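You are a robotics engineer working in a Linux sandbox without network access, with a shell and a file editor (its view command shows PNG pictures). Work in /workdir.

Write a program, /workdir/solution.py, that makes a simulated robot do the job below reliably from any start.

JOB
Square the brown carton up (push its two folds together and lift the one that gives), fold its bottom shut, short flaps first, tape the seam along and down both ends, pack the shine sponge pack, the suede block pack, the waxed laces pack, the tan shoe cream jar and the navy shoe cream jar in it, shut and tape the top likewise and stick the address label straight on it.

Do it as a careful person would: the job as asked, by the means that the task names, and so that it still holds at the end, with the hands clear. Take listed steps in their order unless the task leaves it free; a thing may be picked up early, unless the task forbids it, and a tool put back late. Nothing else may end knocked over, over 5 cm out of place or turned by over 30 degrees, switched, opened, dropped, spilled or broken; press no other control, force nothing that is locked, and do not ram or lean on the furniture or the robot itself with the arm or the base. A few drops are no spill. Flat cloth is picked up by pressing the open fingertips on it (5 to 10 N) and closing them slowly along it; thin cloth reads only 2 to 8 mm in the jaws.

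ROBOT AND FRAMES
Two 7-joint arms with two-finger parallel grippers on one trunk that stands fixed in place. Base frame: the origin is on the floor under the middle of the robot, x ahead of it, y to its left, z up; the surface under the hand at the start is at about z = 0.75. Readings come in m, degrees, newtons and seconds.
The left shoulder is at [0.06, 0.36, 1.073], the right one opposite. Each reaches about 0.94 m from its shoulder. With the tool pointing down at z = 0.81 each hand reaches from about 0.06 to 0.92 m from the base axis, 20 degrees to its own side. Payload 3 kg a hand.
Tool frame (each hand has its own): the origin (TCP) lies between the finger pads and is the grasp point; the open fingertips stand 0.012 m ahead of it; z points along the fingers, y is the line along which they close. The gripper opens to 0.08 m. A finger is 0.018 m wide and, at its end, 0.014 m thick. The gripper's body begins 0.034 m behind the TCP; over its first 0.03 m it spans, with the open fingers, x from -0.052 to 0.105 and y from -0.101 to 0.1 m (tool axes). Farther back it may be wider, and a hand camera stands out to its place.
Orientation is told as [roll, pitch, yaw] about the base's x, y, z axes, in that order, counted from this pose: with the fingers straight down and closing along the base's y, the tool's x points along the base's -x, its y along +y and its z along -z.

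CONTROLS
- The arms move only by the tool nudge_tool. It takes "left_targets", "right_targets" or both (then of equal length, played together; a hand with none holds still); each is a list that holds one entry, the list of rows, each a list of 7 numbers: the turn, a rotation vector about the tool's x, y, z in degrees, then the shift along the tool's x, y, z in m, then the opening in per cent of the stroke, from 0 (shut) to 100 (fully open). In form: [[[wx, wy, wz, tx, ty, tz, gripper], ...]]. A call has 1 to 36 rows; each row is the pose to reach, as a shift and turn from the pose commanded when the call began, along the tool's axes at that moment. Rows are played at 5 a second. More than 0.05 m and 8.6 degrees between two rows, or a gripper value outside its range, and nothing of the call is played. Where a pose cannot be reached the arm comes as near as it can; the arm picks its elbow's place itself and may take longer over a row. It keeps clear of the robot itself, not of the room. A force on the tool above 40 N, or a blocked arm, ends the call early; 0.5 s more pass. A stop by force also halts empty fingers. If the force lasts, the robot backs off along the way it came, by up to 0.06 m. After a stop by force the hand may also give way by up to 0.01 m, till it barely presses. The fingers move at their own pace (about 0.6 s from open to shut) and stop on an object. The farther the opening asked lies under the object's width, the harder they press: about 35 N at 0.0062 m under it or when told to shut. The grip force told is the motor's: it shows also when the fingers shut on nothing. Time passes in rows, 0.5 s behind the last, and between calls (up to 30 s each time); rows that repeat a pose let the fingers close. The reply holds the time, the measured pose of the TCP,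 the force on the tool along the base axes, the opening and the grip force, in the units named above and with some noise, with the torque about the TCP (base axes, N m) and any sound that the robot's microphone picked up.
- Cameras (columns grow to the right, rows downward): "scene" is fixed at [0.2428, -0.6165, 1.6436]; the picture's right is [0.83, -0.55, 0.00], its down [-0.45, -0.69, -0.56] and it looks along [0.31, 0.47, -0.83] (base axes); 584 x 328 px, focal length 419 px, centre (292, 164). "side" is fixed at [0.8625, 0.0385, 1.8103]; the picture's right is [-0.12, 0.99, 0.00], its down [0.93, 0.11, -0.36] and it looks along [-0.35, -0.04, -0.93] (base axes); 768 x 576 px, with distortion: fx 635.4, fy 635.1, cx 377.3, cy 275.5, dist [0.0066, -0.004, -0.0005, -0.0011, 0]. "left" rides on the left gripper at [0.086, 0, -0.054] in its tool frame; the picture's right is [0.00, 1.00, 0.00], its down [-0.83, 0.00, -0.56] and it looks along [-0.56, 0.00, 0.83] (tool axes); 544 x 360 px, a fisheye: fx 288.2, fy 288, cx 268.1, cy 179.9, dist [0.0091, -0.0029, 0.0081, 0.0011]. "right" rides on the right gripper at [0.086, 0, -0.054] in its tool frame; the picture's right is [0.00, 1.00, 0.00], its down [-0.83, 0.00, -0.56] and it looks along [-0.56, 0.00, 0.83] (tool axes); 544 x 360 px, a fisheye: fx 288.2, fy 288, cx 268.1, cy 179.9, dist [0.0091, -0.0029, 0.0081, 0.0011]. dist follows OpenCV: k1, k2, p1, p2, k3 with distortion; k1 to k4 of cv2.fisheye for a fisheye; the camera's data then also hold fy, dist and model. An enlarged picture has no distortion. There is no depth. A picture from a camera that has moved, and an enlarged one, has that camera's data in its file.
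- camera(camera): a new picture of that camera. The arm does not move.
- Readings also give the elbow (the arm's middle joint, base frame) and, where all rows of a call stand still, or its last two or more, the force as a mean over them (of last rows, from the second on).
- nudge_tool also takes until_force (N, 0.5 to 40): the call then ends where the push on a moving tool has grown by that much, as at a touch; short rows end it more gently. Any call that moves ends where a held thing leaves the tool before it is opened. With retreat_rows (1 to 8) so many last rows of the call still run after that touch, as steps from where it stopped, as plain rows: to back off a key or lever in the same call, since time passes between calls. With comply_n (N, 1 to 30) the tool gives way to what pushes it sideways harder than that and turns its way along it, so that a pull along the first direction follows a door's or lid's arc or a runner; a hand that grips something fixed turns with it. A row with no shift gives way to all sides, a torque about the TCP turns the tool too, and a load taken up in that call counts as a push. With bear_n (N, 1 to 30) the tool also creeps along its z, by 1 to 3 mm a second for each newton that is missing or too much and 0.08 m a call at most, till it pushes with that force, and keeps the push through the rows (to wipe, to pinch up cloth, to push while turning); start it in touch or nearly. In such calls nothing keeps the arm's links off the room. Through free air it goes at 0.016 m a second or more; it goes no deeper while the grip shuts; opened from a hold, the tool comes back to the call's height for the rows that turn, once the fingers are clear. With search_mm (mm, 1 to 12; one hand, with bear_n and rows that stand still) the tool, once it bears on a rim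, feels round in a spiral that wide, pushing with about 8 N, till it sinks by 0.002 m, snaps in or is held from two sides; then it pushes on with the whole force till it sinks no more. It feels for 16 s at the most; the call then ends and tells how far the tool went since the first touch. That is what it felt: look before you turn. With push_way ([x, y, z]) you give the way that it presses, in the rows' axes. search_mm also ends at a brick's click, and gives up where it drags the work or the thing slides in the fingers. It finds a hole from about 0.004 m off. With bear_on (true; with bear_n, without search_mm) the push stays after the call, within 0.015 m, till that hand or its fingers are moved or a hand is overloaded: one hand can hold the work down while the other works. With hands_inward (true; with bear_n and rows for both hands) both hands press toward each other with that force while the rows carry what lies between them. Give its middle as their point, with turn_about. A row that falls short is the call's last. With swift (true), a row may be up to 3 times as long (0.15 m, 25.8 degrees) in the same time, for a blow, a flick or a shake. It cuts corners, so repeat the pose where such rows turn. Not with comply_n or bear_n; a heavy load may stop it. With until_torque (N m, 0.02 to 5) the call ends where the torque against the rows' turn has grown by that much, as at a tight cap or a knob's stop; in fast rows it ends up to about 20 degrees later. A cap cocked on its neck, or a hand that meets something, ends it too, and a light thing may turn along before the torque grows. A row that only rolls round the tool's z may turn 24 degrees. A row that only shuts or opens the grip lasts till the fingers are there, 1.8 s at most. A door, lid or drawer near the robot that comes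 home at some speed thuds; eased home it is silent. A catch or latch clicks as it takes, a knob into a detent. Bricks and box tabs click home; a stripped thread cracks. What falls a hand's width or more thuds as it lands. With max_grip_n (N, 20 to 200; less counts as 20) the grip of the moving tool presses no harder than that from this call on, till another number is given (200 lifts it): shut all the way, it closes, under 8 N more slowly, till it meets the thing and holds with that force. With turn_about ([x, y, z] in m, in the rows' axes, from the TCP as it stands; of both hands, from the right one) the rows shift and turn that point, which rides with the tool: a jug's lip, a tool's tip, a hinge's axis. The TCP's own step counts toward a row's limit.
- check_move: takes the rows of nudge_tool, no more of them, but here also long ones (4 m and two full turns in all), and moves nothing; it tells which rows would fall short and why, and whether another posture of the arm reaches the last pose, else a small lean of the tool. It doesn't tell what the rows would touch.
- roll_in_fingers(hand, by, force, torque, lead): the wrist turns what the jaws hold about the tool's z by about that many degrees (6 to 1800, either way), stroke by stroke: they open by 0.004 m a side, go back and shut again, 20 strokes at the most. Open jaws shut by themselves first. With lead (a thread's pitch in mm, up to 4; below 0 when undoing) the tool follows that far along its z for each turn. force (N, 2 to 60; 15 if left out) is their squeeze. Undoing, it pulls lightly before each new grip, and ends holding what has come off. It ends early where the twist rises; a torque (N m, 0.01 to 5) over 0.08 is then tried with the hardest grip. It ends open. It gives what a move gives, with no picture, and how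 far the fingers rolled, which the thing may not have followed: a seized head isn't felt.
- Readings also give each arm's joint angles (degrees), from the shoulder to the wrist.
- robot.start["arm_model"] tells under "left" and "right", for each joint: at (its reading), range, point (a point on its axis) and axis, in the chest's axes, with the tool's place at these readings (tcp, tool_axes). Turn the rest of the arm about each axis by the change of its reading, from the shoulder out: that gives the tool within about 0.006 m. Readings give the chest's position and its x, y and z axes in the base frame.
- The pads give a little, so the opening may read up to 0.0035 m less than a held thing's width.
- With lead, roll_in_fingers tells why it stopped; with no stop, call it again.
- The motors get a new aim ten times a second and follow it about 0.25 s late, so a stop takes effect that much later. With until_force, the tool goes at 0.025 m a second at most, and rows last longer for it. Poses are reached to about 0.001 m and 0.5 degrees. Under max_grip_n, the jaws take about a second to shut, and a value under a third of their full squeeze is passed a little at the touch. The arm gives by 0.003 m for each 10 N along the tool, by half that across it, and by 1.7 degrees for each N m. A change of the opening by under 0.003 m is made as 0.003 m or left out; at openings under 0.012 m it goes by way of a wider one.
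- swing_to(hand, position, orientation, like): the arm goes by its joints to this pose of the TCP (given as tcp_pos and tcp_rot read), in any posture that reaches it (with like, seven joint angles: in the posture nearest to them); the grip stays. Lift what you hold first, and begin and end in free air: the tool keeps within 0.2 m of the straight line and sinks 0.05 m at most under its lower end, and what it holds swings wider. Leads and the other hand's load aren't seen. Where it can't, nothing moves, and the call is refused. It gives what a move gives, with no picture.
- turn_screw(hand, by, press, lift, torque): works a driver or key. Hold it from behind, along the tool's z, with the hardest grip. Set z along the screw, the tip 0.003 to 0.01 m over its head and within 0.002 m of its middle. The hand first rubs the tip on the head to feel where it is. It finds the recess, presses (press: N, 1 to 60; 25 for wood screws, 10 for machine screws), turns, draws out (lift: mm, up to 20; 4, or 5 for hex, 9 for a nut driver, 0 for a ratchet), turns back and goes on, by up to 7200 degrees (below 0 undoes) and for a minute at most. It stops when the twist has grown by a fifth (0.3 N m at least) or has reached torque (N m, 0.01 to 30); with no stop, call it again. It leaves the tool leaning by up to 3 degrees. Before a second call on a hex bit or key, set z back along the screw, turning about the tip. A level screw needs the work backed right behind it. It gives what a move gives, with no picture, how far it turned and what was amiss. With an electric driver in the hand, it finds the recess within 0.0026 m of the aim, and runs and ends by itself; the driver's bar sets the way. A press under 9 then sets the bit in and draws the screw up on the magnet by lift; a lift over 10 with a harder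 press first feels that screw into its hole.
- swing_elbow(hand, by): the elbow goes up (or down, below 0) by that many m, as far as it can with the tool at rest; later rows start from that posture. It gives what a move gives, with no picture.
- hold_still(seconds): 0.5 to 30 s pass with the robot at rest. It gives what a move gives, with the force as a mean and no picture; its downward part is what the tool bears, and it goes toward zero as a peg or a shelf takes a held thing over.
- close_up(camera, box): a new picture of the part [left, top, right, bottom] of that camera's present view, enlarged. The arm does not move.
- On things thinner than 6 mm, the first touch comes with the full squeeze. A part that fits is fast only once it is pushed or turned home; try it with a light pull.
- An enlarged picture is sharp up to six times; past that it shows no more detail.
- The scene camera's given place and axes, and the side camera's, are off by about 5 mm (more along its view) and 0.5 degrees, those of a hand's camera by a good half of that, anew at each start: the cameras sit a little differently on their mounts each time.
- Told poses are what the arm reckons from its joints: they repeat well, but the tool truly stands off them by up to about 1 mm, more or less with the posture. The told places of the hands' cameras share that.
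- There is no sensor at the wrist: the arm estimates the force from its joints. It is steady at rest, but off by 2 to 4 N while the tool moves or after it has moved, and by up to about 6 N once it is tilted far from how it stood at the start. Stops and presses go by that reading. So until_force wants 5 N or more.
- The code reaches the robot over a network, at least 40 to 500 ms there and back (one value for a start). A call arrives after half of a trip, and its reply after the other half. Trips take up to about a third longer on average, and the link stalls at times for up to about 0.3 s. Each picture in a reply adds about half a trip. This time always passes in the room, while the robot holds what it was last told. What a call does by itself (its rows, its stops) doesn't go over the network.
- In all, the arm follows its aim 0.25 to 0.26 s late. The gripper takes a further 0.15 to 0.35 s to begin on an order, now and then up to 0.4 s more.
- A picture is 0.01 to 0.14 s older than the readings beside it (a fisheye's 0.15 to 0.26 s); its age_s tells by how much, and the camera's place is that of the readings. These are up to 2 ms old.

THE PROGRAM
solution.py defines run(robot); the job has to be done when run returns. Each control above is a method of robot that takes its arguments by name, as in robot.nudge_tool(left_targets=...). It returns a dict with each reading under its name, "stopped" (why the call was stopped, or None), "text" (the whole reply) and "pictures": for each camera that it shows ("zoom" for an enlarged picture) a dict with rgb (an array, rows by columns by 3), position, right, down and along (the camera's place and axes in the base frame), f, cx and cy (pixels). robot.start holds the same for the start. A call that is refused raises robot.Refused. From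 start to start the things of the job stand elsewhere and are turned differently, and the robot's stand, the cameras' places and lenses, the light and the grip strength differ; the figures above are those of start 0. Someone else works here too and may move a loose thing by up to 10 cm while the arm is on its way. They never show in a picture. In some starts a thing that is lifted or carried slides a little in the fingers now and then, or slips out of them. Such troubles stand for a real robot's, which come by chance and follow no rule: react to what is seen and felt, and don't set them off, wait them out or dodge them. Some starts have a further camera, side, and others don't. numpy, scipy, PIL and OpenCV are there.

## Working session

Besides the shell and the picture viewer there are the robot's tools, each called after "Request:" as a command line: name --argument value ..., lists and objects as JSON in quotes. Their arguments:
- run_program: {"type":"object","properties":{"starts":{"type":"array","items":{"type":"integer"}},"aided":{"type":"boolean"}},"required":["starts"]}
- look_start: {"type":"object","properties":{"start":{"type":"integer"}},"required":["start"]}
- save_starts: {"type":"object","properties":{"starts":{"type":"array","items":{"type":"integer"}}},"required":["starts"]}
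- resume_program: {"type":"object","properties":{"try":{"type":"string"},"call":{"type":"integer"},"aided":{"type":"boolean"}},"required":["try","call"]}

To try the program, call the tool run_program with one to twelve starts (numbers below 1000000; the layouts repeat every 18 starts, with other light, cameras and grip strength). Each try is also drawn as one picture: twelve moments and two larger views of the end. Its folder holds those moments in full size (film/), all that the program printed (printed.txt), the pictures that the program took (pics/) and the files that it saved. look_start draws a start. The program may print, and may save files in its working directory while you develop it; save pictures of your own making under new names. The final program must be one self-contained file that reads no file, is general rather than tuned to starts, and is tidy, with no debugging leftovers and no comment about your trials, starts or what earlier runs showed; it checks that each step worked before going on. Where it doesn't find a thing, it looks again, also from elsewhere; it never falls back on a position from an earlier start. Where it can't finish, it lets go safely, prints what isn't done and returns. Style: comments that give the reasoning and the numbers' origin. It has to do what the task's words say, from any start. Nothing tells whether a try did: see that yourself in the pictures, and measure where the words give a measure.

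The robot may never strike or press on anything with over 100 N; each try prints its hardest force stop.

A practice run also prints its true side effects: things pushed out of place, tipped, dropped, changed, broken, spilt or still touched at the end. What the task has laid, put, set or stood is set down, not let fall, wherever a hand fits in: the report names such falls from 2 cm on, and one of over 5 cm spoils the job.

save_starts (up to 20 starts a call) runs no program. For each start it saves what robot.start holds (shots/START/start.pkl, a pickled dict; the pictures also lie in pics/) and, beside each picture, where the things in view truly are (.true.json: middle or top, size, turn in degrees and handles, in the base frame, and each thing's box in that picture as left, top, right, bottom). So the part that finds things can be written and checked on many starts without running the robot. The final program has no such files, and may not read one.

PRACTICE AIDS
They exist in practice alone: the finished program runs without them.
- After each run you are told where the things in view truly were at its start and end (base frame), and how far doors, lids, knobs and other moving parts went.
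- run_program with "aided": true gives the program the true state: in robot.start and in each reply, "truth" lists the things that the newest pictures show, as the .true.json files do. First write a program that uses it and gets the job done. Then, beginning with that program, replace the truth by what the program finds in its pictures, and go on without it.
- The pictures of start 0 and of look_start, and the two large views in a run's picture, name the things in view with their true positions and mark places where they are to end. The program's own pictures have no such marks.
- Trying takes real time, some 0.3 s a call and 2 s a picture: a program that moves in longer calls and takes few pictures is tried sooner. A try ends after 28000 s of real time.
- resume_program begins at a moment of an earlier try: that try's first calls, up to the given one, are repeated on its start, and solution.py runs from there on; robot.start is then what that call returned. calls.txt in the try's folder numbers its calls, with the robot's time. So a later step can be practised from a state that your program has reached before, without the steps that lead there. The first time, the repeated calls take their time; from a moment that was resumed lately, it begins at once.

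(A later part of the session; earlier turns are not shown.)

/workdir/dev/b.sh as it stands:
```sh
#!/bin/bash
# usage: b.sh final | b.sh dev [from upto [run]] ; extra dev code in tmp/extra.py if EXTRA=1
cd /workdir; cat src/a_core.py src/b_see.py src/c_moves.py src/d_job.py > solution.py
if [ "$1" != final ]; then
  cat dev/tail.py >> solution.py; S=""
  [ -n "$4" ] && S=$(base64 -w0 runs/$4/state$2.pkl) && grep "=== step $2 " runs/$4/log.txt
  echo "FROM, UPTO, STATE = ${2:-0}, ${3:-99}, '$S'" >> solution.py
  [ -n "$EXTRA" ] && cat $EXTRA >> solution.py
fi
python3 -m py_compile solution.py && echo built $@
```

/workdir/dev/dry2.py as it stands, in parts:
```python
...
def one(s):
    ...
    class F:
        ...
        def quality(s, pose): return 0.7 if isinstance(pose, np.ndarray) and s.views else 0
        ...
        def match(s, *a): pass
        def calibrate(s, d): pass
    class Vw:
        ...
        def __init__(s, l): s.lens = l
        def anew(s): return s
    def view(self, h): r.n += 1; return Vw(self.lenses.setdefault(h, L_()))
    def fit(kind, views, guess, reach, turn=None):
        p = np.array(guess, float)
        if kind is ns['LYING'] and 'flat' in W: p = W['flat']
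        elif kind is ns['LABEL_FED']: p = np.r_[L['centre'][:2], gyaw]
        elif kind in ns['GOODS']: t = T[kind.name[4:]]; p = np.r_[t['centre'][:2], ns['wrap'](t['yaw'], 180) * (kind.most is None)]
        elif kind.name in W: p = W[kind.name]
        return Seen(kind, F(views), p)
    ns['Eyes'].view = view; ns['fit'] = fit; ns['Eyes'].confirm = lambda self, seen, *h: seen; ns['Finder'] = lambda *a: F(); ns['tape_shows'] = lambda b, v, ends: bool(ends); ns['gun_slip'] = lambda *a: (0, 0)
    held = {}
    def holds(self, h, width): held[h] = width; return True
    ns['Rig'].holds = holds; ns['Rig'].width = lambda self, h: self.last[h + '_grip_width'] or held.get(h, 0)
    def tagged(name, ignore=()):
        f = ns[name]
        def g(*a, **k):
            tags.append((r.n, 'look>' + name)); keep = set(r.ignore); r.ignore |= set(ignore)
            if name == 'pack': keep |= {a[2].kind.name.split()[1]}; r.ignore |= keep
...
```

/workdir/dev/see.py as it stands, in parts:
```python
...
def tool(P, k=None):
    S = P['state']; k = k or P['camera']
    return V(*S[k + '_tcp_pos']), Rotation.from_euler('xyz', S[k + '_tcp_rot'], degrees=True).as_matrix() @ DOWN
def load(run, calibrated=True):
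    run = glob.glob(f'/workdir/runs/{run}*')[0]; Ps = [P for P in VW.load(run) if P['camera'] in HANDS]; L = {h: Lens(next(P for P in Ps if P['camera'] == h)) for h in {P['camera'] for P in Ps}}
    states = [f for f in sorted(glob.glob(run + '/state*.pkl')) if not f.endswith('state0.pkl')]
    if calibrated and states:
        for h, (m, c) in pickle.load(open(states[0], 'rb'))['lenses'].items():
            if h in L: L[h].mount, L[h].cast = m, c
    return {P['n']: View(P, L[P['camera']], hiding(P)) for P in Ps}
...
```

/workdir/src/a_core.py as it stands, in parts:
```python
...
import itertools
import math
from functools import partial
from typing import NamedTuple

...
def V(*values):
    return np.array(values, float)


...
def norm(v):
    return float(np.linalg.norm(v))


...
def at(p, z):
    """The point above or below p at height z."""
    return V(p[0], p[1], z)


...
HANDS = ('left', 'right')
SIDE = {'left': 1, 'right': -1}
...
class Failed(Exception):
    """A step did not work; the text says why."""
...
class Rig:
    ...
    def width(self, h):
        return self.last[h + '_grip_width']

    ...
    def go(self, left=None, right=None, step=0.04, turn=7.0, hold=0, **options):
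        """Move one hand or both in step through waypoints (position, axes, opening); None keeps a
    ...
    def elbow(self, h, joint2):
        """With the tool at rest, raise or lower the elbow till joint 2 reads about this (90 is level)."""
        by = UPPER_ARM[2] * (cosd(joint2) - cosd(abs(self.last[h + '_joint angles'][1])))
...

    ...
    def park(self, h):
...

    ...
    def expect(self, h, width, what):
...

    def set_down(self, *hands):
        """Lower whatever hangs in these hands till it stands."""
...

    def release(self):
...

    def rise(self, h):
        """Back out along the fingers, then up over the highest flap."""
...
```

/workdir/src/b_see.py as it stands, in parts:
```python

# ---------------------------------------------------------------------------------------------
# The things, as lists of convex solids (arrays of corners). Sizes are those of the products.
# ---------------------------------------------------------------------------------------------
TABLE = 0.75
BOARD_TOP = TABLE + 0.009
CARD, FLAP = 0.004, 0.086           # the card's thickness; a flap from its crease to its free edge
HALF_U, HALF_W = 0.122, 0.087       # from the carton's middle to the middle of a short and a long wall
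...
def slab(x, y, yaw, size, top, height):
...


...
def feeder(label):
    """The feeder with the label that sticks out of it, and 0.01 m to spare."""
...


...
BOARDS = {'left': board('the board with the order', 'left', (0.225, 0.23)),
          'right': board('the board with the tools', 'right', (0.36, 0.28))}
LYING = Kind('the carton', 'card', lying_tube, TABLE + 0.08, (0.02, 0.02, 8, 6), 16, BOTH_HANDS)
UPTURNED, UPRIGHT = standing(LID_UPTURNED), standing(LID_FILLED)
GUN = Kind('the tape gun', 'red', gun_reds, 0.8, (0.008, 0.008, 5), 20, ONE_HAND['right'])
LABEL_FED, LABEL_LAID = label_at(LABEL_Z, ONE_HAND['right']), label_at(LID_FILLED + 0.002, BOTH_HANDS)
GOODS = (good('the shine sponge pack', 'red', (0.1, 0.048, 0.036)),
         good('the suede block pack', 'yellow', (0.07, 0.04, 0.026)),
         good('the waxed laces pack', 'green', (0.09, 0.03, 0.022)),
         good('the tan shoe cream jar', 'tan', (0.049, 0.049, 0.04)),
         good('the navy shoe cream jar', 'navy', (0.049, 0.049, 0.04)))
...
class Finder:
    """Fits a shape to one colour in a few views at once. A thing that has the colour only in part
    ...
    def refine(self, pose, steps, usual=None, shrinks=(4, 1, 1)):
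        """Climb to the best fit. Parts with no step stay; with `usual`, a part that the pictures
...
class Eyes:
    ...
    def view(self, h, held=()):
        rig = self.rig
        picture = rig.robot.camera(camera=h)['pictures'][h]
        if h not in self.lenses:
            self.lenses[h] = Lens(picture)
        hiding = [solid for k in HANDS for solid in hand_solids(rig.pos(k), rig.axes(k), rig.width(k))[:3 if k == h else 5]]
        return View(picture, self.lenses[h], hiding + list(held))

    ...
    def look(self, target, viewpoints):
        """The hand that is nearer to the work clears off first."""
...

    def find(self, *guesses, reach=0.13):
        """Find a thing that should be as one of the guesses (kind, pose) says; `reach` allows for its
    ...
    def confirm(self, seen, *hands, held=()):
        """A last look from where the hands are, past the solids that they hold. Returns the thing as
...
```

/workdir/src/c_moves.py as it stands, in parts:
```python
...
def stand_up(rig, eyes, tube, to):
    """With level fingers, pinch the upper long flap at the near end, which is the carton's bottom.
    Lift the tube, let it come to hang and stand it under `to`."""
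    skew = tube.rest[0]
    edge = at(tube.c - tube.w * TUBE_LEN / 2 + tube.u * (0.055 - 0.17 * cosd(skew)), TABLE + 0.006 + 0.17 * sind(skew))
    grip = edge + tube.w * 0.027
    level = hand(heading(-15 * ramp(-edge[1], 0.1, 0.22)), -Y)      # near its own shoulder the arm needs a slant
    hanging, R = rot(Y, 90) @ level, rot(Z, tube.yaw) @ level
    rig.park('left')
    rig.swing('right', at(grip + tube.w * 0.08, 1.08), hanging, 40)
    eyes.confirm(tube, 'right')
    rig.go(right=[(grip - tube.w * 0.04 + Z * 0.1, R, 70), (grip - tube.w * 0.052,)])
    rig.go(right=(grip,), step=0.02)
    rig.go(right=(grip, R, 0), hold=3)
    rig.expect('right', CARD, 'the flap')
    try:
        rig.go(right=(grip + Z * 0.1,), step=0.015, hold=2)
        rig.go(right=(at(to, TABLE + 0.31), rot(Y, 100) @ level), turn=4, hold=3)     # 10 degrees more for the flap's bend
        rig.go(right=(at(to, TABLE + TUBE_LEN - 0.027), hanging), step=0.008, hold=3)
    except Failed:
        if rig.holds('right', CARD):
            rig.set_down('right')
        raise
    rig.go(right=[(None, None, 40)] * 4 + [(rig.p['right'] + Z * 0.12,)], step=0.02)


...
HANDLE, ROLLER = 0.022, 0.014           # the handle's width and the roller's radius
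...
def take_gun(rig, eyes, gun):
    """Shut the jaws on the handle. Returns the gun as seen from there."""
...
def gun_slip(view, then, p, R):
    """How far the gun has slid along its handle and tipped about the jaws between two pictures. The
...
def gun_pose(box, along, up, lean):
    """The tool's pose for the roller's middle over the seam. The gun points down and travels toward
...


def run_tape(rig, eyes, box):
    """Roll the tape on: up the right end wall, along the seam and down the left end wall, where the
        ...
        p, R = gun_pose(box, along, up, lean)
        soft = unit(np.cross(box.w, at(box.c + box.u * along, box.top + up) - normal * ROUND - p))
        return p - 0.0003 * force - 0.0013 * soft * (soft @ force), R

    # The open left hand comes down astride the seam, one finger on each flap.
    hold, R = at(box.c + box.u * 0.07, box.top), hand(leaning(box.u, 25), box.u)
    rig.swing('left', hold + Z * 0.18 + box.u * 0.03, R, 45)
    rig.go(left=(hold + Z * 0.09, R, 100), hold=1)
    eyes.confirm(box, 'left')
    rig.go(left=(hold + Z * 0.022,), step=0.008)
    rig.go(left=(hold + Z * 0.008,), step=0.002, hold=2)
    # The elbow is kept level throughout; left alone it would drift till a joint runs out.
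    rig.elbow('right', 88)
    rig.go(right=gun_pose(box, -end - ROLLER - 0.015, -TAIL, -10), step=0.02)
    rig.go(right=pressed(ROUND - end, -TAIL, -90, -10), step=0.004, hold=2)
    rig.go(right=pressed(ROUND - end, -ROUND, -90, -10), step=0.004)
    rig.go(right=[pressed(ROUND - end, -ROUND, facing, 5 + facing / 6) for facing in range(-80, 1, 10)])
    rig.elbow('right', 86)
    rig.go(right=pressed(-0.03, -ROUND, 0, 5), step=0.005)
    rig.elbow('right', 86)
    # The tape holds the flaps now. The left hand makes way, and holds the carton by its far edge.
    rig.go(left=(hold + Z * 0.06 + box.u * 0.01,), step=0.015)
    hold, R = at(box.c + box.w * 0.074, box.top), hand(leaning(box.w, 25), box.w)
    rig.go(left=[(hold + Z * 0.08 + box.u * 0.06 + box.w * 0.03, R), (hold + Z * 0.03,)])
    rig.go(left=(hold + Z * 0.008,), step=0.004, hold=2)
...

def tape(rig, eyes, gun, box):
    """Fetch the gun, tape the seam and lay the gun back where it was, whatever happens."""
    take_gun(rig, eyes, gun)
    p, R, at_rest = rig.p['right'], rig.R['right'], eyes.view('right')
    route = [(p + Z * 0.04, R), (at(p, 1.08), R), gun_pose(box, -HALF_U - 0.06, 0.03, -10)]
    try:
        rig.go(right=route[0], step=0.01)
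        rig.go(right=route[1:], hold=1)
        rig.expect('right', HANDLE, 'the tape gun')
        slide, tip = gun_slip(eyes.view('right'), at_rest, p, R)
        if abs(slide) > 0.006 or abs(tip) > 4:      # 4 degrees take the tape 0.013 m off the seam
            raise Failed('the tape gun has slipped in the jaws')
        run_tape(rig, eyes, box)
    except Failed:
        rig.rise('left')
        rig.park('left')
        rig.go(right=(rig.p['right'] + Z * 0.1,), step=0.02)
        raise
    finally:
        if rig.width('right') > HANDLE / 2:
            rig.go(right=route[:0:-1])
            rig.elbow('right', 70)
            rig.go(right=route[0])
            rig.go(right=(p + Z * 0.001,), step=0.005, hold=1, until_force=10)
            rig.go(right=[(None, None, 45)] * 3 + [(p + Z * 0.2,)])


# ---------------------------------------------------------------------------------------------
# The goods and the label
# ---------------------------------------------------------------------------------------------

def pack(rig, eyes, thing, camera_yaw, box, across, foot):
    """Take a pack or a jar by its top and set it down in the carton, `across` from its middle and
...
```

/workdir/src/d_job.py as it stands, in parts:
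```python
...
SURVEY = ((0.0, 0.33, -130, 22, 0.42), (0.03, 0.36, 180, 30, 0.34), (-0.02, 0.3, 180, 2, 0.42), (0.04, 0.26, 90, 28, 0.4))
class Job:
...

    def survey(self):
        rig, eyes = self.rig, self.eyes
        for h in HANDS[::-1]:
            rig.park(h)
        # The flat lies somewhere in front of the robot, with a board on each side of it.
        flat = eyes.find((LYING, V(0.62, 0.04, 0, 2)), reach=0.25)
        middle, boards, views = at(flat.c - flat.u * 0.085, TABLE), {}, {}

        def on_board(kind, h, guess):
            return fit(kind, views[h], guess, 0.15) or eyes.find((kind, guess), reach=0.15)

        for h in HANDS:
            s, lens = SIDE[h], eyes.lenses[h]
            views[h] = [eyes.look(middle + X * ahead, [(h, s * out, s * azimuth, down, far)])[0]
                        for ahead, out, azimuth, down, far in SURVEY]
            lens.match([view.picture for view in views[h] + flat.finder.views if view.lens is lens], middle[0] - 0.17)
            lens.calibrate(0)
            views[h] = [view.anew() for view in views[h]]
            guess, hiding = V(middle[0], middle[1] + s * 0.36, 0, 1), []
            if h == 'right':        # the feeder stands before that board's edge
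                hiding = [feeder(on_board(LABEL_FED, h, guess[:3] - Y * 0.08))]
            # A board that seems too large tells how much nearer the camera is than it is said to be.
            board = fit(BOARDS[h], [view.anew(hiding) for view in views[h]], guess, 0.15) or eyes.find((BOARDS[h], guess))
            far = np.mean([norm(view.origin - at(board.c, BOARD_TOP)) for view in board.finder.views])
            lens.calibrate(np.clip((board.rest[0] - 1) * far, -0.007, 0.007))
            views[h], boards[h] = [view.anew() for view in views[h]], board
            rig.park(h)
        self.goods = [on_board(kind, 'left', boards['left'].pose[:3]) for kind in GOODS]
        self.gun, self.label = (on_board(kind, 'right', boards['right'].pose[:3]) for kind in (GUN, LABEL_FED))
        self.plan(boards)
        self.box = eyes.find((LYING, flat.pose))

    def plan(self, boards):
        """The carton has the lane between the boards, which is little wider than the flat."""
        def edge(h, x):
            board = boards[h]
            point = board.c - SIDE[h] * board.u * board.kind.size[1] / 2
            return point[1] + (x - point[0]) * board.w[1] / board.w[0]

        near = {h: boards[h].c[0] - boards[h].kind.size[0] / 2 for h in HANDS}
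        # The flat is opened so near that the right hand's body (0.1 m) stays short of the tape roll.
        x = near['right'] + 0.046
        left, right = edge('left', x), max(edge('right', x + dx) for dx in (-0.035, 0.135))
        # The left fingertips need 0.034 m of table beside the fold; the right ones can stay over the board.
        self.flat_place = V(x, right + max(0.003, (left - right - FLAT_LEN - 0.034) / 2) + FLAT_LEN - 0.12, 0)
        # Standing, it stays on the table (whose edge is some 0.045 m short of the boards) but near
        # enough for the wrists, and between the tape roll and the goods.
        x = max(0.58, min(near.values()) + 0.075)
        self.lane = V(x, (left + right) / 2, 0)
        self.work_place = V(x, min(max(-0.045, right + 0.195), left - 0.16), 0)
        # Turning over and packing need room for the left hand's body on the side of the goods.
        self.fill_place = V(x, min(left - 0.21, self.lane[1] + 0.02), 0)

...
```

```bash
cd /workdir; python3 - <<'EOF'
def sub(f, a, b, n=1):
    s=open(f).read(); assert s.count(a)>=1, (f,a); assert n==0 or s.count(a)==n,(f,a,s.count(a)); open(f,'w').write(s.replace(a,b))
A,B,C,D=['src/'+n+'.py' for n in ('a_core','b_see','c_moves','d_job')]
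sub(A,"import math\n","import math\nimport time\n")
sub(B,"""        rig = self.rig
        picture = rig.robot""","""        rig = self.rig
        time.sleep(0.4)         # a picture is up to 0.26 s old, and the arm has to be at rest in it
        picture = rig.robot""")
s=open(D).read()
i,j=s.index("    def survey(self):"), s.index("    def plan(self, boards):")
s=s[:i]+'''    def survey(self):
        rig, eyes = self.rig, self.eyes
        for h in HANDS[::-1]:
            rig.park(h)
        # The flat lies somewhere in front of the robot, with a board on each side of it.
        flat = eyes.find((LYING, V(0.62, 0.04, 0, 2)), reach=0.25)
        order, self.goods = self.survey_board('left', flat, GOODS)
        tools, (self.gun, self.label) = self.survey_board('right', flat, (GUN, LABEL_FED))
        self.plan({'left': order, 'right': tools})
        self.box = eyes.find((LYING, flat.pose))

    def survey_board(self, h, flat, kinds):
        """Look at one board from all round, calibrate that hand's camera on it and find what lies on it."""
        eyes, lens, kind, s = self.eyes, self.eyes.lenses[h], BOARDS[h], SIDE[h]
        middle = at(flat.c - flat.u * 0.085, TABLE)
        views = [eyes.look(middle + X * ahead, [(h, s * out, s * azimuth, down, far)])[0]
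                 for ahead, out, azimuth, down, far in SURVEY]
        guess = V(middle[0], middle[1] + s * 0.36, 0, 1)
        hiding = [feeder(fit(LABEL_FED, views, guess[:3], 0.22))] if LABEL_FED in kinds else []
        board = fit(kind, [view.anew(hiding) for view in views], guess, 0.15)
        lens.match([view.picture for view in views + flat.finder.views if view.lens is lens],
                   board.c[0] - kind.size[0] / 2 - 0.03)
        lens.calibrate(0)
        board = fit(kind, [view.anew(hiding) for view in views], board.pose, 0) or eyes.find((kind, guess))
        # A board that seems too large tells how much nearer the camera is than it is said to be.
        far = np.mean([norm(view.origin - at(board.c, BOARD_TOP)) for view in board.finder.views])
        lens.calibrate(np.clip((board.rest[0] - 1) * far, -0.01, 0.01))
        views, guess = [view.anew() for view in views], board.pose[:3]
        things = [fit(thing, views, guess, 0.13) or eyes.find((thing, guess)) for thing in kinds]
        self.rig.park(h)
        return board, things

'''+s[j:]
open(D,'w').write(s)
# slips
sub(C,'''        eyes.confirm(box, 'left')
        rig.go(left=(entry + Z * 0.05,), step=0.02)
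    except Failed:
        if rig.width('left') > width / 2:       # back to where it stood
            rig.go(left=[(at(rig.p['left'], 1.02),), (at(p, 1.02), R), (p + Z * 0.04,)])
            rig.go(left=(p,), step=0.005, until_force=8)
            rig.release()
        raise
''','''        held = slab(*(entry - toward * ahead)[:2], box.yaw, (length + 0.02, width + 0.012), 1.03, height + 0.02)
        eyes.confirm(box, 'left', held=[held])
        rig.go(left=(entry + Z * 0.05,), step=0.02)
    except Dropped:
        raise
    except Failed:          # back to where it stood
        rig.go(left=[(at(rig.p['left'], 1.02),), (at(p, 1.02), R), (p + Z * 0.04,)])
        rig.go(left=(p,), step=0.005, until_force=8)
        rig.release()
        raise
''')
s=open(C).read()
i,j=s.index("def tape(rig, eyes, gun, box):"), s.index("# ---------------------------------------------------------------------------------------------\n# The goods and the label")
s=s[:i]+'''def tape(rig, eyes, gun, box):
    """Fetch the gun, tape the seam and lay the gun back where it was, also if the taping fails."""
    def lay_back():
        rig.go(right=route[:0:-1])
        rig.elbow('right', 70)
        rig.go(right=route[0])
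        rig.go(right=(p + Z * 0.001,), step=0.005, hold=1, until_force=10)
        rig.go(right=[(None, None, 45)] * 3 + [(p + Z * 0.2,)])

    take_gun(rig, eyes, gun)
    p, R, at_rest = rig.p['right'], rig.R['right'], eyes.view('right')
    route = [(p + Z * 0.04, R), (at(p, 1.08), R), gun_pose(box, -HALF_U - 0.06, 0.03, -10)]
    try:
        rig.go(right=route[0], step=0.01)
        rig.go(right=route[1:], hold=1)
        rig.expect('right', HANDLE, 'the tape gun')
        slide, tip = gun_slip(eyes.view('right'), at_rest, p, R)
        if abs(slide) > 0.006 or abs(tip) > 4:      # 4 degrees take the tape 0.013 m off the seam
            raise Failed('the tape gun has slipped in the jaws')
        run_tape(rig, eyes, box)
    except Dropped:
        raise
    except Failed:
        rig.rise('left')
        rig.park('left')
        rig.go(right=(rig.p['right'] + Z * 0.1,), step=0.02)
        lay_back()
        raise
    lay_back()


'''+s[j:]
open(C,'w').write(s)
sub(C,'''    except Failed:
        if rig.holds('right', CARD):
            rig.set_down('right')
        raise
''','''    except Dropped:
        raise
    except Failed:
        rig.set_down('right')
        raise
''')
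EOF
sed -i "s/def view(self, h): r.n/def view(self, h, held=()): r.n/; s/def anew(s): return s/def anew(s, *a): return s/; s/lambda self, seen, \*h: seen/lambda self, seen, *h, **k: seen/" dev/dry2.py; python3 dev/dry2.py 4,11
cat > tmp/q2.py <<'EOF'
exec(open('/workdir/dev/see.py').read())
for run,ns,pose in (('062_start101',(256,275),(0.607,0.053,-1.2,90.3,-46.6,0,0,0)),('062_start100',(238,253,268,283,298),(0.582,-0.008,-1.7,90.8,-46.4,0,0,0))):
  W=load(run)
  for i,n in enumerate(ns):
    v=W[n]; p,R=tool(v.picture); l,w,h=GOODS[i if '100' in run else 0].size
    v=v.anew([slab(*(p-R[:,0]*.005)[:2],pose[2],(l+.02,w+.012),1.03,h+.02)]); F=Finder([v],'card',UPRIGHT.shape)
    for off in ((0,0),(.015,0),(0,.015),(-.015,0)):
        q=F.refine(V(*pose)+np.r_[off,np.zeros(6)],(.008,.008,3,0,0,0,0,0)); print(((q-pose)[:2]*1e3).round(1),round(F.quality(q),2),end='; ')
    print()
EOF
python3 tmp/q2.py
```

```text
 4 t=911 n=389 look>slide_flat: r swing sinks -0.140; look>slide_flat: l swing sinks -0.133; open_flat: r hits gun -0.000; tape: r limit j2 0.500; turn_over: r hits gun 0.003; pack: l limit j7 0.500; carry_open: l limit j7 0.646 
11 t=907 n=388 look>slide_flat: r swing sinks -0.098; look>slide_flat: l swing sinks -0.117; tape: r limit j2 2; pack: l limit j7 0.500 
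[ 0.2 -0.2] 0.62; [ 0.1 -0.1] 0.62; [ 0.3 -0.1] 0.62; [0.3 0. ] 0.62; 
[-0.1 -0.3] 0.62; [ 0.4 -0.2] 0.62; [ 0.1 -0.2] 0.62; [-0.  -0.3] 0.62; 
[ 0.6 -1.2] 0.56; [ 0.8 -1.3] 0.56; [ 0.8 -1.2] 0.56; [ 0.6 -1. ] 0.56; 
[ 1.5 -1.8] 0.55; [ 1.4 -1.7] 0.55; [ 1.3 -1.8] 0.55; [ 1.1 -1.7] 0.56; 
[ 1.1 -1.8] 0.56; [ 1.2 -1.8] 0.56; [ 1.2 -1.7] 0.56; [ 1.  -1.7] 0.56; 
[-1.  -2.2] 0.59; [-0.8 -1.8] 0.6; [-0.7 -1.7] 0.59; [-0.6 -2. ] 0.59; 
[ 0.6 -1.8] 0.6; [ 0.1 -1.8] 0.6; [ 0.7 -1.8] 0.6; [ 0.4 -1.9] 0.6; 
```

```bash
cd /workdir; dev/b.sh dev
```

```text
built dev
```

Request:
run_program --starts '[103,104,105,106,107,108,109,110,111,112,113,114]' --aided true

```text
start 103: the program ran to its end; ended at 685 s after 331 calls; force stops 0; side effects: none; picture: runs/063_start103/film.png
truly, at the start (base frame, m): brown carton middle [0.659, 0.02, 0.752], turned -97.0 degrees; shine sponge pack middle [0.661, 0.24, 0.777], turned -94.0 degrees; brown carton inside top [0.615, 0.025, 0.838], turned -97.0 degrees; suede block pack middle [0.658, 0.345, 0.772], turned 2.0 degrees; waxed laces pack middle [0.555, 0.199, 0.77], turned -1.0 degrees; tan shoe cream jar middle [0.538, 0.358, 0.779], turned -91.0 degrees; navy shoe cream jar middle [0.537, 0.278, 0.779], turned -91.0 degrees; address label middle [0.636, -0.517, 0.834], turned -85.0 degrees; brown carton back bottom flap middle [0.545, -0.137, 0.762], turned to 0.0 degrees (shut 90.0, open 0.0); brown carton right bottom flap middle [0.544, -0.172, 0.755], turned to -0.0 degrees (shut 90.0, open 0.0); brown carton front bottom flap middle [0.566, 0.031, 0.752], turned to 0.0 degrees (shut 90.0, open 0.0); brown carton back wall middle [0.638, -0.149, 0.762], turned to 178.0 degrees (shut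 90.0, open 0.0); brown carton left bottom flap middle [0.574, 0.066, 0.759], turned to 0.0 degrees (shut 90.0, open 0.0); brown carton right wall middle [0.634, -0.184, 0.755], turned to 2.0 degrees (shut 90.0, open 0.0); order board middle [0.604, 0.281, 0.754], turned -91.0 degrees; brown carton left wall middle [0.664, 0.055, 0.759], turned to 2.0 degrees (shut 90.0, open 0.0)
truly, at the end (base frame, m): brown carton middle [0.669, -0.049, 0.803], turned -91.0 degrees; shine sponge pack middle [0.614, -0.051, 0.772], turned 179.0 degrees; brown carton inside top [0.583, -0.047, 0.758], turned -91.0 degrees; suede block pack middle [0.614, -0.051, 0.803], turned -1.0 degrees; waxed laces pack middle [0.615, -0.051, 0.827], turned -1.0 degrees; tan shoe cream jar middle [0.535, -0.049, 0.773], turned 178.0 degrees; navy shoe cream jar middle [0.537, 0.278, 0.779], turned -91.0 degrees; address label middle [0.636, -0.517, 0.834], turned -85.0 degrees; brown carton right top flap middle [0.581, -0.17, 0.892], turned to -0.1 degrees (shut 90.0, open 0.0); label feeder middle [0.662, -0.515, 0.796], turned -85.0 degrees; red tape gun middle [0.694, -0.327, 0.788], turned 5.0 degrees; order board middle [0.604, 0.281, 0.754], turned -91.0 degrees; tape gun board middle [0.705, -0.439, 0.754], turned -85.0 degrees; brown carton right wall middle [0.58, -0.17, 0.802], turned to 89.3 degrees (shut 90.0, open 0.0); brown carton left top flap middle [0.584, 0.073, 0.892], turned to 0.8 degrees (shut 90.0, open 0.0); white-bristled dauber middle [0.813, 0.44, 0.764], turned 5.0 degrees
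truly, parts that move: brown carton back bottom flap turns from 90 (shut) to 0 (open) degrees: 0 at the start, -3.3 to 90.3 on the way, 90 at the end; brown carton right bottom flap turns from 90 (shut) to 0 (open) degrees: -0 at the start, -0.2 to 149 on the way, 89.9 at the end; brown carton front bottom flap turns from 90 (shut) to 0 (open) degrees: 0 at the start, 0 to 90.3 on the way, 90.1 at the end; brown carton back wall turns from 90 (shut) to 0 (open) degrees: 178 at the start, 45 to 178 on the way, 90.7 at the end; brown carton left bottom flap turns from 90 (shut) to 0 (open) degrees: 0 at the start, -0.1 to 148.2 on the way, 89.9 at the end; brown carton right wall turns from 90 (shut) to 0 (open) degrees: 2 at the start, 2 to 135 on the way, 89.3 at the end; brown carton left wall turns from 90 (shut) to 0 (open) degrees: 2 at the start, 2 to 135 on the way, 89.3 at the end; brown carton left top flap turns from 90 (shut) to 0 (open) degrees: 0 at the start, -0.1 to 0.8 on the way, 0.8 at the end
Stopped, as the tan shoe cream jar was not found. Not done: pack the goods, fold its top shut, tape its top, stick the label on.

start 104: the program ran to its end; ended at 1076 s after 479 calls; force stops 0; side effects: none; picture: runs/063_start104/film.png
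truly, at the start (base frame, m): shine sponge pack middle [0.755, 0.224, 0.777], turned -94.0 degrees; brown carton inside top [0.694, 0.013, 0.838], turned -96.0 degrees; suede block pack middle [0.752, 0.329, 0.772], turned 2.0 degrees; waxed laces pack middle [0.65, 0.183, 0.77], turned -1.0 degrees; tan shoe cream jar middle [0.632, 0.341, 0.779], turned -91.0 degrees; navy shoe cream jar middle [0.631, 0.261, 0.779], turned -91.0 degrees; address label middle [0.683, -0.507, 0.834], turned -91.0 degrees; brown carton back wall middle [0.72, -0.161, 0.762], turned to 178.0 degrees (shut 90.0, open 0.0); brown carton back bottom flap middle [0.627, -0.15, 0.762], turned to 0.0 degrees (shut 90.0, open 0.0); brown carton right bottom flap middle [0.627, -0.186, 0.755], turned to -0.0 degrees (shut 90.0, open 0.0); brown carton back top flap middle [0.813, -0.171, 0.762], turned to 0.0 degrees (shut 90.0, open 0.0); brown carton front bottom flap middle [0.645, 0.018, 0.752], turned to 0.0 degrees (shut 90.0, open 0.0); red tape gun middle [0.758, -0.35, 0.788], turned -1.0 degrees; brown carton left wall middle [0.742, 0.043, 0.759], turned to 2.0 degrees (shut 90.0, open 0.0); brown carton left bottom flap middle [0.653, 0.053, 0.759], turned to 0.0 degrees (shut 90.0, open 0.0); brown carton front top flap middle [0.832, -0.002, 0.752], turned to 0.0 degrees (shut 90.0, open 0.0)
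truly, at the end (base frame, m): brown carton middle [0.707, 0.025, 0.802], turned -40.0 degrees; shine sponge pack middle [0.675, -0.019, 0.771], turned -130.0 degrees; brown carton inside top [0.651, -0.042, 0.758], turned -40.0 degrees; suede block pack middle [0.674, -0.019, 0.802], turned 50.0 degrees; waxed laces pack middle [0.675, -0.019, 0.826], turned 49.0 degrees; tan shoe cream jar middle [0.624, -0.079, 0.773], turned -131.0 degrees; navy shoe cream jar middle [0.625, -0.078, 0.813], turned -131.0 degrees; address label middle [0.631, -0.078, 0.855], turned -131.0 degrees; label feeder middle [0.709, -0.507, 0.796], turned -91.0 degrees; red tape gun middle [0.695, -0.269, 0.785], turned 29.0 degrees; tape gun board middle [0.759, -0.435, 0.754], turned -91.0 degrees; order board middle [0.698, 0.265, 0.754], turned -91.0 degrees; brown carton back top flap middle [0.627, -0.079, 0.853], turned to 90.2 degrees (shut 90.0, open 0.0)
truly, parts that move: brown carton back wall turns from 90 (shut) to 0 (open) degrees: 178 at the start, 45 to 178 on the way, 92 at the end; brown carton back bottom flap turns from 90 (shut) to 0 (open) degrees: 0 at the start, -3.4 to 90.3 on the way, 90 at the end; brown carton right bottom flap turns from 90 (shut) to 0 (open) degrees: -0 at the start, -0.4 to 150.1 on the way, 89.8 at the end; brown carton back top flap turns from 90 (shut) to 0 (open) degrees: 0 at the start, -84.5 to 90.3 on the way, 90.2 at the end; brown carton front bottom flap turns from 90 (shut) to 0 (open) degrees: 0 at the start, -1.6 to 90.3 on the way, 90 at the end; brown carton left wall turns from 90 (shut) to 0 (open) degrees: 2 at the start, 2 to 135 on the way, 88 at the end; brown carton left bottom flap turns from 90 (shut) to 0 (open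) degrees: 0 at the start, -0.1 to 149.1 on the way, 89.7 at the end; brown carton front top flap turns from 90 (shut) to 0 (open) degrees: 0 at the start, 0 to 90.3 on the way, 90.2 at the end

start 105: the program ran to its end; ended at 638 s after 312 calls; force stops 3, the hardest at 40 N; side effects: none; picture: runs/063_start105/film.png
truly, at the start (base frame, m): shine sponge pack middle [0.664, 0.245, 0.777], turned -93.0 degrees; brown carton inside top [0.625, 0.022, 0.838], turned -102.0 degrees; suede block pack middle [0.658, 0.35, 0.772], turned 3.0 degrees; waxed laces pack middle [0.559, 0.201, 0.77], turned 0.0 degrees; tan shoe cream jar middle [0.538, 0.359, 0.779], turned -90.0 degrees; navy shoe cream jar middle [0.539, 0.279, 0.779], turned -90.0 degrees; address label middle [0.585, -0.507, 0.834], turned -92.0 degrees; brown carton back bottom flap middle [0.541, -0.134, 0.762], turned to 0.0 degrees (shut 90.0, open 0.0); order board middle [0.606, 0.284, 0.754], turned -90.0 degrees; brown carton right bottom flap middle [0.538, -0.169, 0.755], turned to -0.0 degrees (shut 90.0, open 0.0); brown carton back wall middle [0.633, -0.154, 0.762], turned to 178.0 degrees (shut 90.0, open 0.0); brown carton right wall middle [0.625, -0.188, 0.755], turned to 2.0 degrees (shut 90.0, open 0.0); brown carton left bottom flap middle [0.588, 0.066, 0.759], turned to 0.0 degrees (shut 90.0, open 0.0); brown carton front bottom flap middle [0.577, 0.032, 0.752], turned to 0.0 degrees (shut 90.0, open 0.0); brown carton back top flap middle [0.725, -0.173, 0.762], turned to 0.0 degrees (shut 90.0, open 0.0); red tape gun middle [0.663, -0.352, 0.788], turned -2.0 degrees
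truly, at the end (base frame, m): brown carton middle [0.668, -0.082, 0.802], turned -94.0 degrees; shine sponge pack middle [0.612, -0.079, 0.772], turned 177.0 degrees; brown carton inside top [0.581, -0.077, 0.758], turned -94.0 degrees; suede block pack middle [0.637, 0.108, 0.763], turned 2.0 degrees; waxed laces pack middle [0.559, 0.201, 0.77], turned 0.0 degrees; tan shoe cream jar middle [0.538, 0.359, 0.779], turned -90.0 degrees; navy shoe cream jar middle [0.539, 0.279, 0.779], turned -90.0 degrees; address label middle [0.585, -0.507, 0.834], turned -92.0 degrees; brown carton right top flap middle [0.573, -0.2, 0.892], turned to -0.1 degrees (shut 90.0, open 0.0); label feeder middle [0.611, -0.508, 0.796], turned -92.0 degrees; red tape gun middle [0.663, -0.325, 0.788], turned -2.0 degrees; tape gun board middle [0.662, -0.437, 0.754], turned -92.0 degrees; brown carton right wall middle [0.573, -0.2, 0.802], turned to 89.1 degrees (shut 90.0, open 0.0); order board middle [0.606, 0.284, 0.754], turned -90.0 degrees; brown carton front top flap middle [0.667, -0.082, 0.896], turned to 0.9 degrees (shut 90.0, open 0.0); brown carton back top flap middle [0.463, -0.072, 0.883], turned to -46.5 degrees (shut 90.0, open 0.0)
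truly, parts that move: brown carton back bottom flap turns from 90 (shut) to 0 (open) degrees: 0 at the start, -3.3 to 90.3 on the way, 90 at the end; brown carton right bottom flap turns from 90 (shut) to 0 (open) degrees: -0 at the start, -0.3 to 148.2 on the way, 89.9 at the end; brown carton back wall turns from 90 (shut) to 0 (open) degrees: 178 at the start, 45 to 178 on the way, 90.9 at the end; brown carton right wall turns from 90 (shut) to 0 (open) degrees: 2 at the start, 2 to 135 on the way, 89.1 at the end; brown carton left bottom flap turns from 90 (shut) to 0 (open) degrees: 0 at the start, -0.4 to 149.4 on the way, 89.8 at the end; brown carton front bottom flap turns from 90 (shut) to 0 (open) degrees: 0 at the start, 0 to 90.3 on the way, 90.1 at the end; brown carton back top flap turns from 90 (shut) to 0 (open) degrees: 0 at the start, -84.4 to 1.2 on the way, -46.5 at the end; brown carton left wall turns from 90 (shut) to 0 (open) degrees: 2 at the start, 2 to 135 on the way, 89.1 at the end
Stopped, as a move did not get through (stopped in row 5 (left hand): the force on the tool passed its limit at 40 N (the readings are from after the stop); the commanded pose is now the measured one). Not done: pack the goods, fold its top shut, tape its top, stick the label on.

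start 106: the program ran to its end; ended at 1010 s after 450 calls; force stops 0; side effects: none; picture: runs/063_start106/film.png
truly, at the start (base frame, m): brown carton middle [0.678, -0.051, 0.752], turned -93.0 degrees; shine sponge pack middle [0.762, 0.186, 0.777], turned -89.0 degrees; brown carton inside top [0.633, -0.048, 0.838], turned -93.0 degrees; suede block pack middle [0.749, 0.29, 0.772], turned 7.0 degrees; waxed laces pack middle [0.66, 0.135, 0.77], turned 4.0 degrees; tan shoe cream jar middle [0.629, 0.291, 0.779], turned -86.0 degrees; navy shoe cream jar middle [0.635, 0.211, 0.779], turned -86.0 degrees; address label middle [0.724, -0.565, 0.834], turned -93.0 degrees; brown carton back bottom flap middle [0.574, -0.215, 0.762], turned to 0.0 degrees (shut 90.0, open 0.0); order board middle [0.702, 0.221, 0.754], turned -86.0 degrees; brown carton back wall middle [0.668, -0.221, 0.762], turned to 178.0 degrees (shut 90.0, open 0.0); brown carton front bottom flap middle [0.584, -0.046, 0.752], turned to 0.0 degrees (shut 90.0, open 0.0); brown carton back top flap middle [0.762, -0.226, 0.762], turned to 0.0 degrees (shut 90.0, open 0.0); brown carton left bottom flap middle [0.59, -0.011, 0.759], turned to 0.0 degrees (shut 90.0, open 0.0); brown carton left wall middle [0.68, -0.016, 0.759], turned to 2.0 degrees (shut 90.0, open 0.0); black polish dauber middle [0.912, 0.33, 0.764], turned 10.0 degrees
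truly, at the end (base frame, m): brown carton middle [0.71, 0.008, 0.802], turned -40.0 degrees; shine sponge pack middle [0.677, -0.036, 0.771], turned -131.0 degrees; brown carton inside top [0.654, -0.058, 0.758], turned -40.0 degrees; suede block pack middle [0.678, -0.036, 0.802], turned 50.0 degrees; waxed laces pack middle [0.678, -0.036, 0.826], turned 50.0 degrees; tan shoe cream jar middle [0.627, -0.097, 0.773], turned -125.0 degrees; navy shoe cream jar middle [0.627, -0.096, 0.813], turned -126.0 degrees; address label middle [0.64, -0.098, 0.855], turned -131.0 degrees; label feeder middle [0.75, -0.566, 0.796], turned -93.0 degrees; brown carton back top flap middle [0.629, -0.094, 0.853], turned to 90.2 degrees (shut 90.0, open 0.0); brown carton back wall middle [0.602, -0.128, 0.802], turned to 91.5 degrees (shut 90.0, open 0.0); red tape gun middle [0.807, -0.386, 0.788], turned -3.0 degrees; brown carton right top flap middle [0.716, -0.111, 0.848], turned to 91.2 degrees (shut 90.0, open 0.0)
truly, parts that move: brown carton back bottom flap turns from 90 (shut) to 0 (open) degrees: 0 at the start, -4.6 to 90.3 on the way, 90 at the end; brown carton back wall turns from 90 (shut) to 0 (open) degrees: 178 at the start, 45 to 178 on the way, 91.5 at the end; brown carton front bottom flap turns from 90 (shut) to 0 (open) degrees: 0 at the start, -4.7 to 90.3 on the way, 90 at the end; brown carton back top flap turns from 90 (shut) to 0 (open) degrees: 0 at the start, -84.8 to 90.3 on the way, 90.2 at the end; brown carton left bottom flap turns from 90 (shut) to 0 (open) degrees: 0 at the start, -0.1 to 150.5 on the way, 89.7 at the end; brown carton left wall turns from 90 (shut) to 0 (open) degrees: 2 at the start, 2 to 135 on the way, 88.5 at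 the end; brown carton left top flap turns from 90 (shut) to 0 (open) degrees: 0 at the start, -0.8 to 147.7 on the way, 90 at the end; brown carton front top flap turns from 90 (shut) to 0 (open) degrees: 0 at the start, 0 to 90.3 on the way, 90.2 at the end

start 107: the program ran to its end; ended at 923 s after 439 calls; force stops 0; side effects: none; picture: runs/063_start107/film.png
truly, at the start (base frame, m): brown carton middle [0.601, 0.006, 0.752], turned -97.0 degrees; shine sponge pack middle [0.605, 0.24, 0.777], turned -93.0 degrees; brown carton inside top [0.557, 0.011, 0.838], turned -97.0 degrees; suede block pack middle [0.6, 0.345, 0.772], turned 3.0 degrees; waxed laces pack middle [0.5, 0.197, 0.77], turned 0.0 degrees; tan shoe cream jar middle [0.48, 0.355, 0.779], turned -90.0 degrees; navy shoe cream jar middle [0.48, 0.275, 0.779], turned -90.0 degrees; address label middle [0.601, -0.52, 0.834], turned -89.0 degrees; brown carton back wall middle [0.581, -0.163, 0.762], turned to 178.0 degrees (shut 90.0, open 0.0); brown carton back top flap middle [0.675, -0.174, 0.762], turned to 0.0 degrees (shut 90.0, open 0.0); order board middle [0.548, 0.28, 0.754], turned -90.0 degrees; brown carton back bottom flap middle [0.488, -0.152, 0.762], turned to 0.0 degrees (shut 90.0, open 0.0); red tape gun middle [0.672, -0.362, 0.788], turned 1.0 degrees; black polish dauber middle [0.762, 0.38, 0.764], turned 10.0 degrees; brown carton front top flap middle [0.694, -0.005, 0.752], turned to 0.0 degrees (shut 90.0, open 0.0); canvas white lid middle [0.75, 0.26, 0.764], turned -105.0 degrees
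truly, at the end (base frame, m): brown carton middle [0.627, 0.016, 0.802], turned -40.0 degrees; shine sponge pack middle [0.594, -0.027, 0.771], turned -129.0 degrees; brown carton inside top [0.572, -0.051, 0.758], turned -40.0 degrees; waxed laces pack middle [0.595, -0.027, 0.826], turned 50.0 degrees; tan shoe cream jar middle [0.543, -0.089, 0.773], turned -130.0 degrees; navy shoe cream jar middle [0.544, -0.089, 0.813], turned -130.0 degrees; address label middle [0.553, -0.086, 0.855], turned -130.0 degrees; label feeder middle [0.627, -0.519, 0.796], turned -89.0 degrees; red tape gun middle [0.673, -0.337, 0.788], turned 1.0 degrees; tape gun board middle [0.675, -0.447, 0.754], turned -89.0 degrees; order board middle [0.548, 0.28, 0.754], turned -90.0 degrees; white-bristled dauber middle [0.763, 0.44, 0.764], turned 5.0 degrees; black polish dauber middle [0.762, 0.38, 0.764], turned 10.0 degrees; brown carton right top flap middle [0.633, -0.102, 0.849], turned to 90.0 degrees (shut 90.0, open 0.0); brown carton back top flap middle [0.545, -0.086, 0.853], turned to 90.2 degrees (shut 90.0, open 0.0); canvas white lid middle [0.75, 0.26, 0.764], turned -105.0 degrees
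truly, parts that move: brown carton back wall turns from 90 (shut) to 0 (open) degrees: 178 at the start, 45 to 178 on the way, 90.8 at the end; brown carton back top flap turns from 90 (shut) to 0 (open) degrees: 0 at the start, -84.5 to 90.3 on the way, 90.2 at the end; brown carton back bottom flap turns from 90 (shut) to 0 (open) degrees: 0 at the start, -3.4 to 90.3 on the way, 90 at the end; brown carton front top flap turns from 90 (shut) to 0 (open) degrees: 0 at the start, 0 to 90.3 on the way, 90.2 at the end; brown carton left bottom flap turns from 90 (shut) to 0 (open) degrees: 0 at the start, -0.2 to 148.1 on the way, 89.7 at the end; brown carton left wall turns from 90 (shut) to 0 (open) degrees: 2 at the start, 2 to 135 on the way, 89.2 at the end; brown carton front bottom flap turns from 90 (shut) to 0 (open) degrees: 0 at the start, 0 to 90.3 on the way, 90 at the end; brown carton left top flap turns from 90 (shut) to 0 (open) degrees: 0 at the start, -0.2 to 148.4 on the way, 90 at the end

start 108: the program ran to its end; ended at 941 s after 440 calls; force stops 0; side effects: none; picture: runs/063_start108/film.png
truly, at the start (base frame, m): brown carton middle [0.531, 0.048, 0.752], turned -90.0 degrees; shine sponge pack middle [0.55, 0.28, 0.777], turned -97.0 degrees; brown carton inside top [0.487, 0.048, 0.838], turned -90.0 degrees; suede block pack middle [0.553, 0.385, 0.772], turned -1.0 degrees; waxed laces pack middle [0.443, 0.245, 0.77], turned -4.0 degrees; tan shoe cream jar middle [0.434, 0.404, 0.779], turned -94.0 degrees; navy shoe cream jar middle [0.428, 0.324, 0.779], turned -94.0 degrees; address label middle [0.522, -0.466, 0.834], turned -86.0 degrees; order board middle [0.496, 0.324, 0.754], turned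 -94.0 degrees; canvas white lid middle [0.7, 0.31, 0.764], turned -105.0 degrees; black polish dauber middle [0.712, 0.43, 0.764], turned 10.0 degrees; canvas white tin middle [0.7, 0.31, 0.758], turned -105.0 degrees; brown carton back bottom flap middle [0.438, -0.122, 0.762], turned to 0.0 degrees (shut 90.0, open 0.0); white-bristled dauber middle [0.713, 0.49, 0.764], turned 5.0 degrees; black polish lid middle [0.71, 0.21, 0.764], turned -80.0 degrees; brown carton front bottom flap middle [0.438, 0.048, 0.752], turned to 0.0 degrees (shut 90.0, open 0.0)
truly, at the end (base frame, m): brown carton middle [0.625, 0.02, 0.802], turned -40.0 degrees; shine sponge pack middle [0.589, -0.024, 0.771], turned -130.0 degrees; brown carton inside top [0.569, -0.047, 0.758], turned -40.0 degrees; suede block pack middle [0.59, -0.024, 0.802], turned 50.0 degrees; waxed laces pack middle [0.59, -0.024, 0.826], turned 50.0 degrees; tan shoe cream jar middle [0.539, -0.087, 0.773], turned -134.0 degrees; navy shoe cream jar middle [0.539, -0.084, 0.813], turned -134.0 degrees; address label middle [0.552, -0.085, 0.855], turned -130.0 degrees; label feeder middle [0.548, -0.464, 0.796], turned -86.0 degrees; red tape gun middle [0.584, -0.276, 0.788], turned 3.0 degrees; tape gun board middle [0.592, -0.389, 0.754], turned -86.0 degrees; order board middle [0.496, 0.324, 0.754], turned -94.0 degrees; black polish dauber middle [0.712, 0.43, 0.764], turned 10.0 degrees; white-bristled dauber middle [0.713, 0.49, 0.764], turned 5.0 degrees; canvas white lid middle [0.7, 0.31, 0.764], turned -105.0 degrees; canvas white tin middle [0.7, 0.31, 0.758], turned -105.0 degrees
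truly, parts that move: brown carton back bottom flap turns from 90 (shut) to 0 (open) degrees: 0 at the start, -3.4 to 90.3 on the way, 90 at the end; brown carton front bottom flap turns from 90 (shut) to 0 (open) degrees: 0 at the start, 0 to 90.3 on the way, 90 at the end; brown carton left wall turns from 90 (shut) to 0 (open) degrees: 2 at the start, 2 to 135 on the way, 89.5 at the end; brown carton left bottom flap turns from 90 (shut) to 0 (open) degrees: 0 at the start, -0.3 to 150.3 on the way, 89.7 at the end; brown carton left top flap turns from 90 (shut) to 0 (open) degrees: 0 at the start, -0.4 to 150.9 on the way, 90 at the end; brown carton back wall turns from 90 (shut) to 0 (open) degrees: 178 at the start, 45 to 178 on the way, 90.5 at the end; brown carton back top flap turns from 90 (shut) to 0 (open) degrees: 0 at the start, -85.2 to 90.3 on the way, 90.2 at the end; brown carton right bottom flap turns from 90 (shut) to 0 (open) degrees: -0 at the start, -0.3 to 148.6 on the way, 89.8 at the end

start 109: the program ran to its end; ended at 940 s after 440 calls; force stops 0; side effects: none; picture: runs/063_start109/film.png
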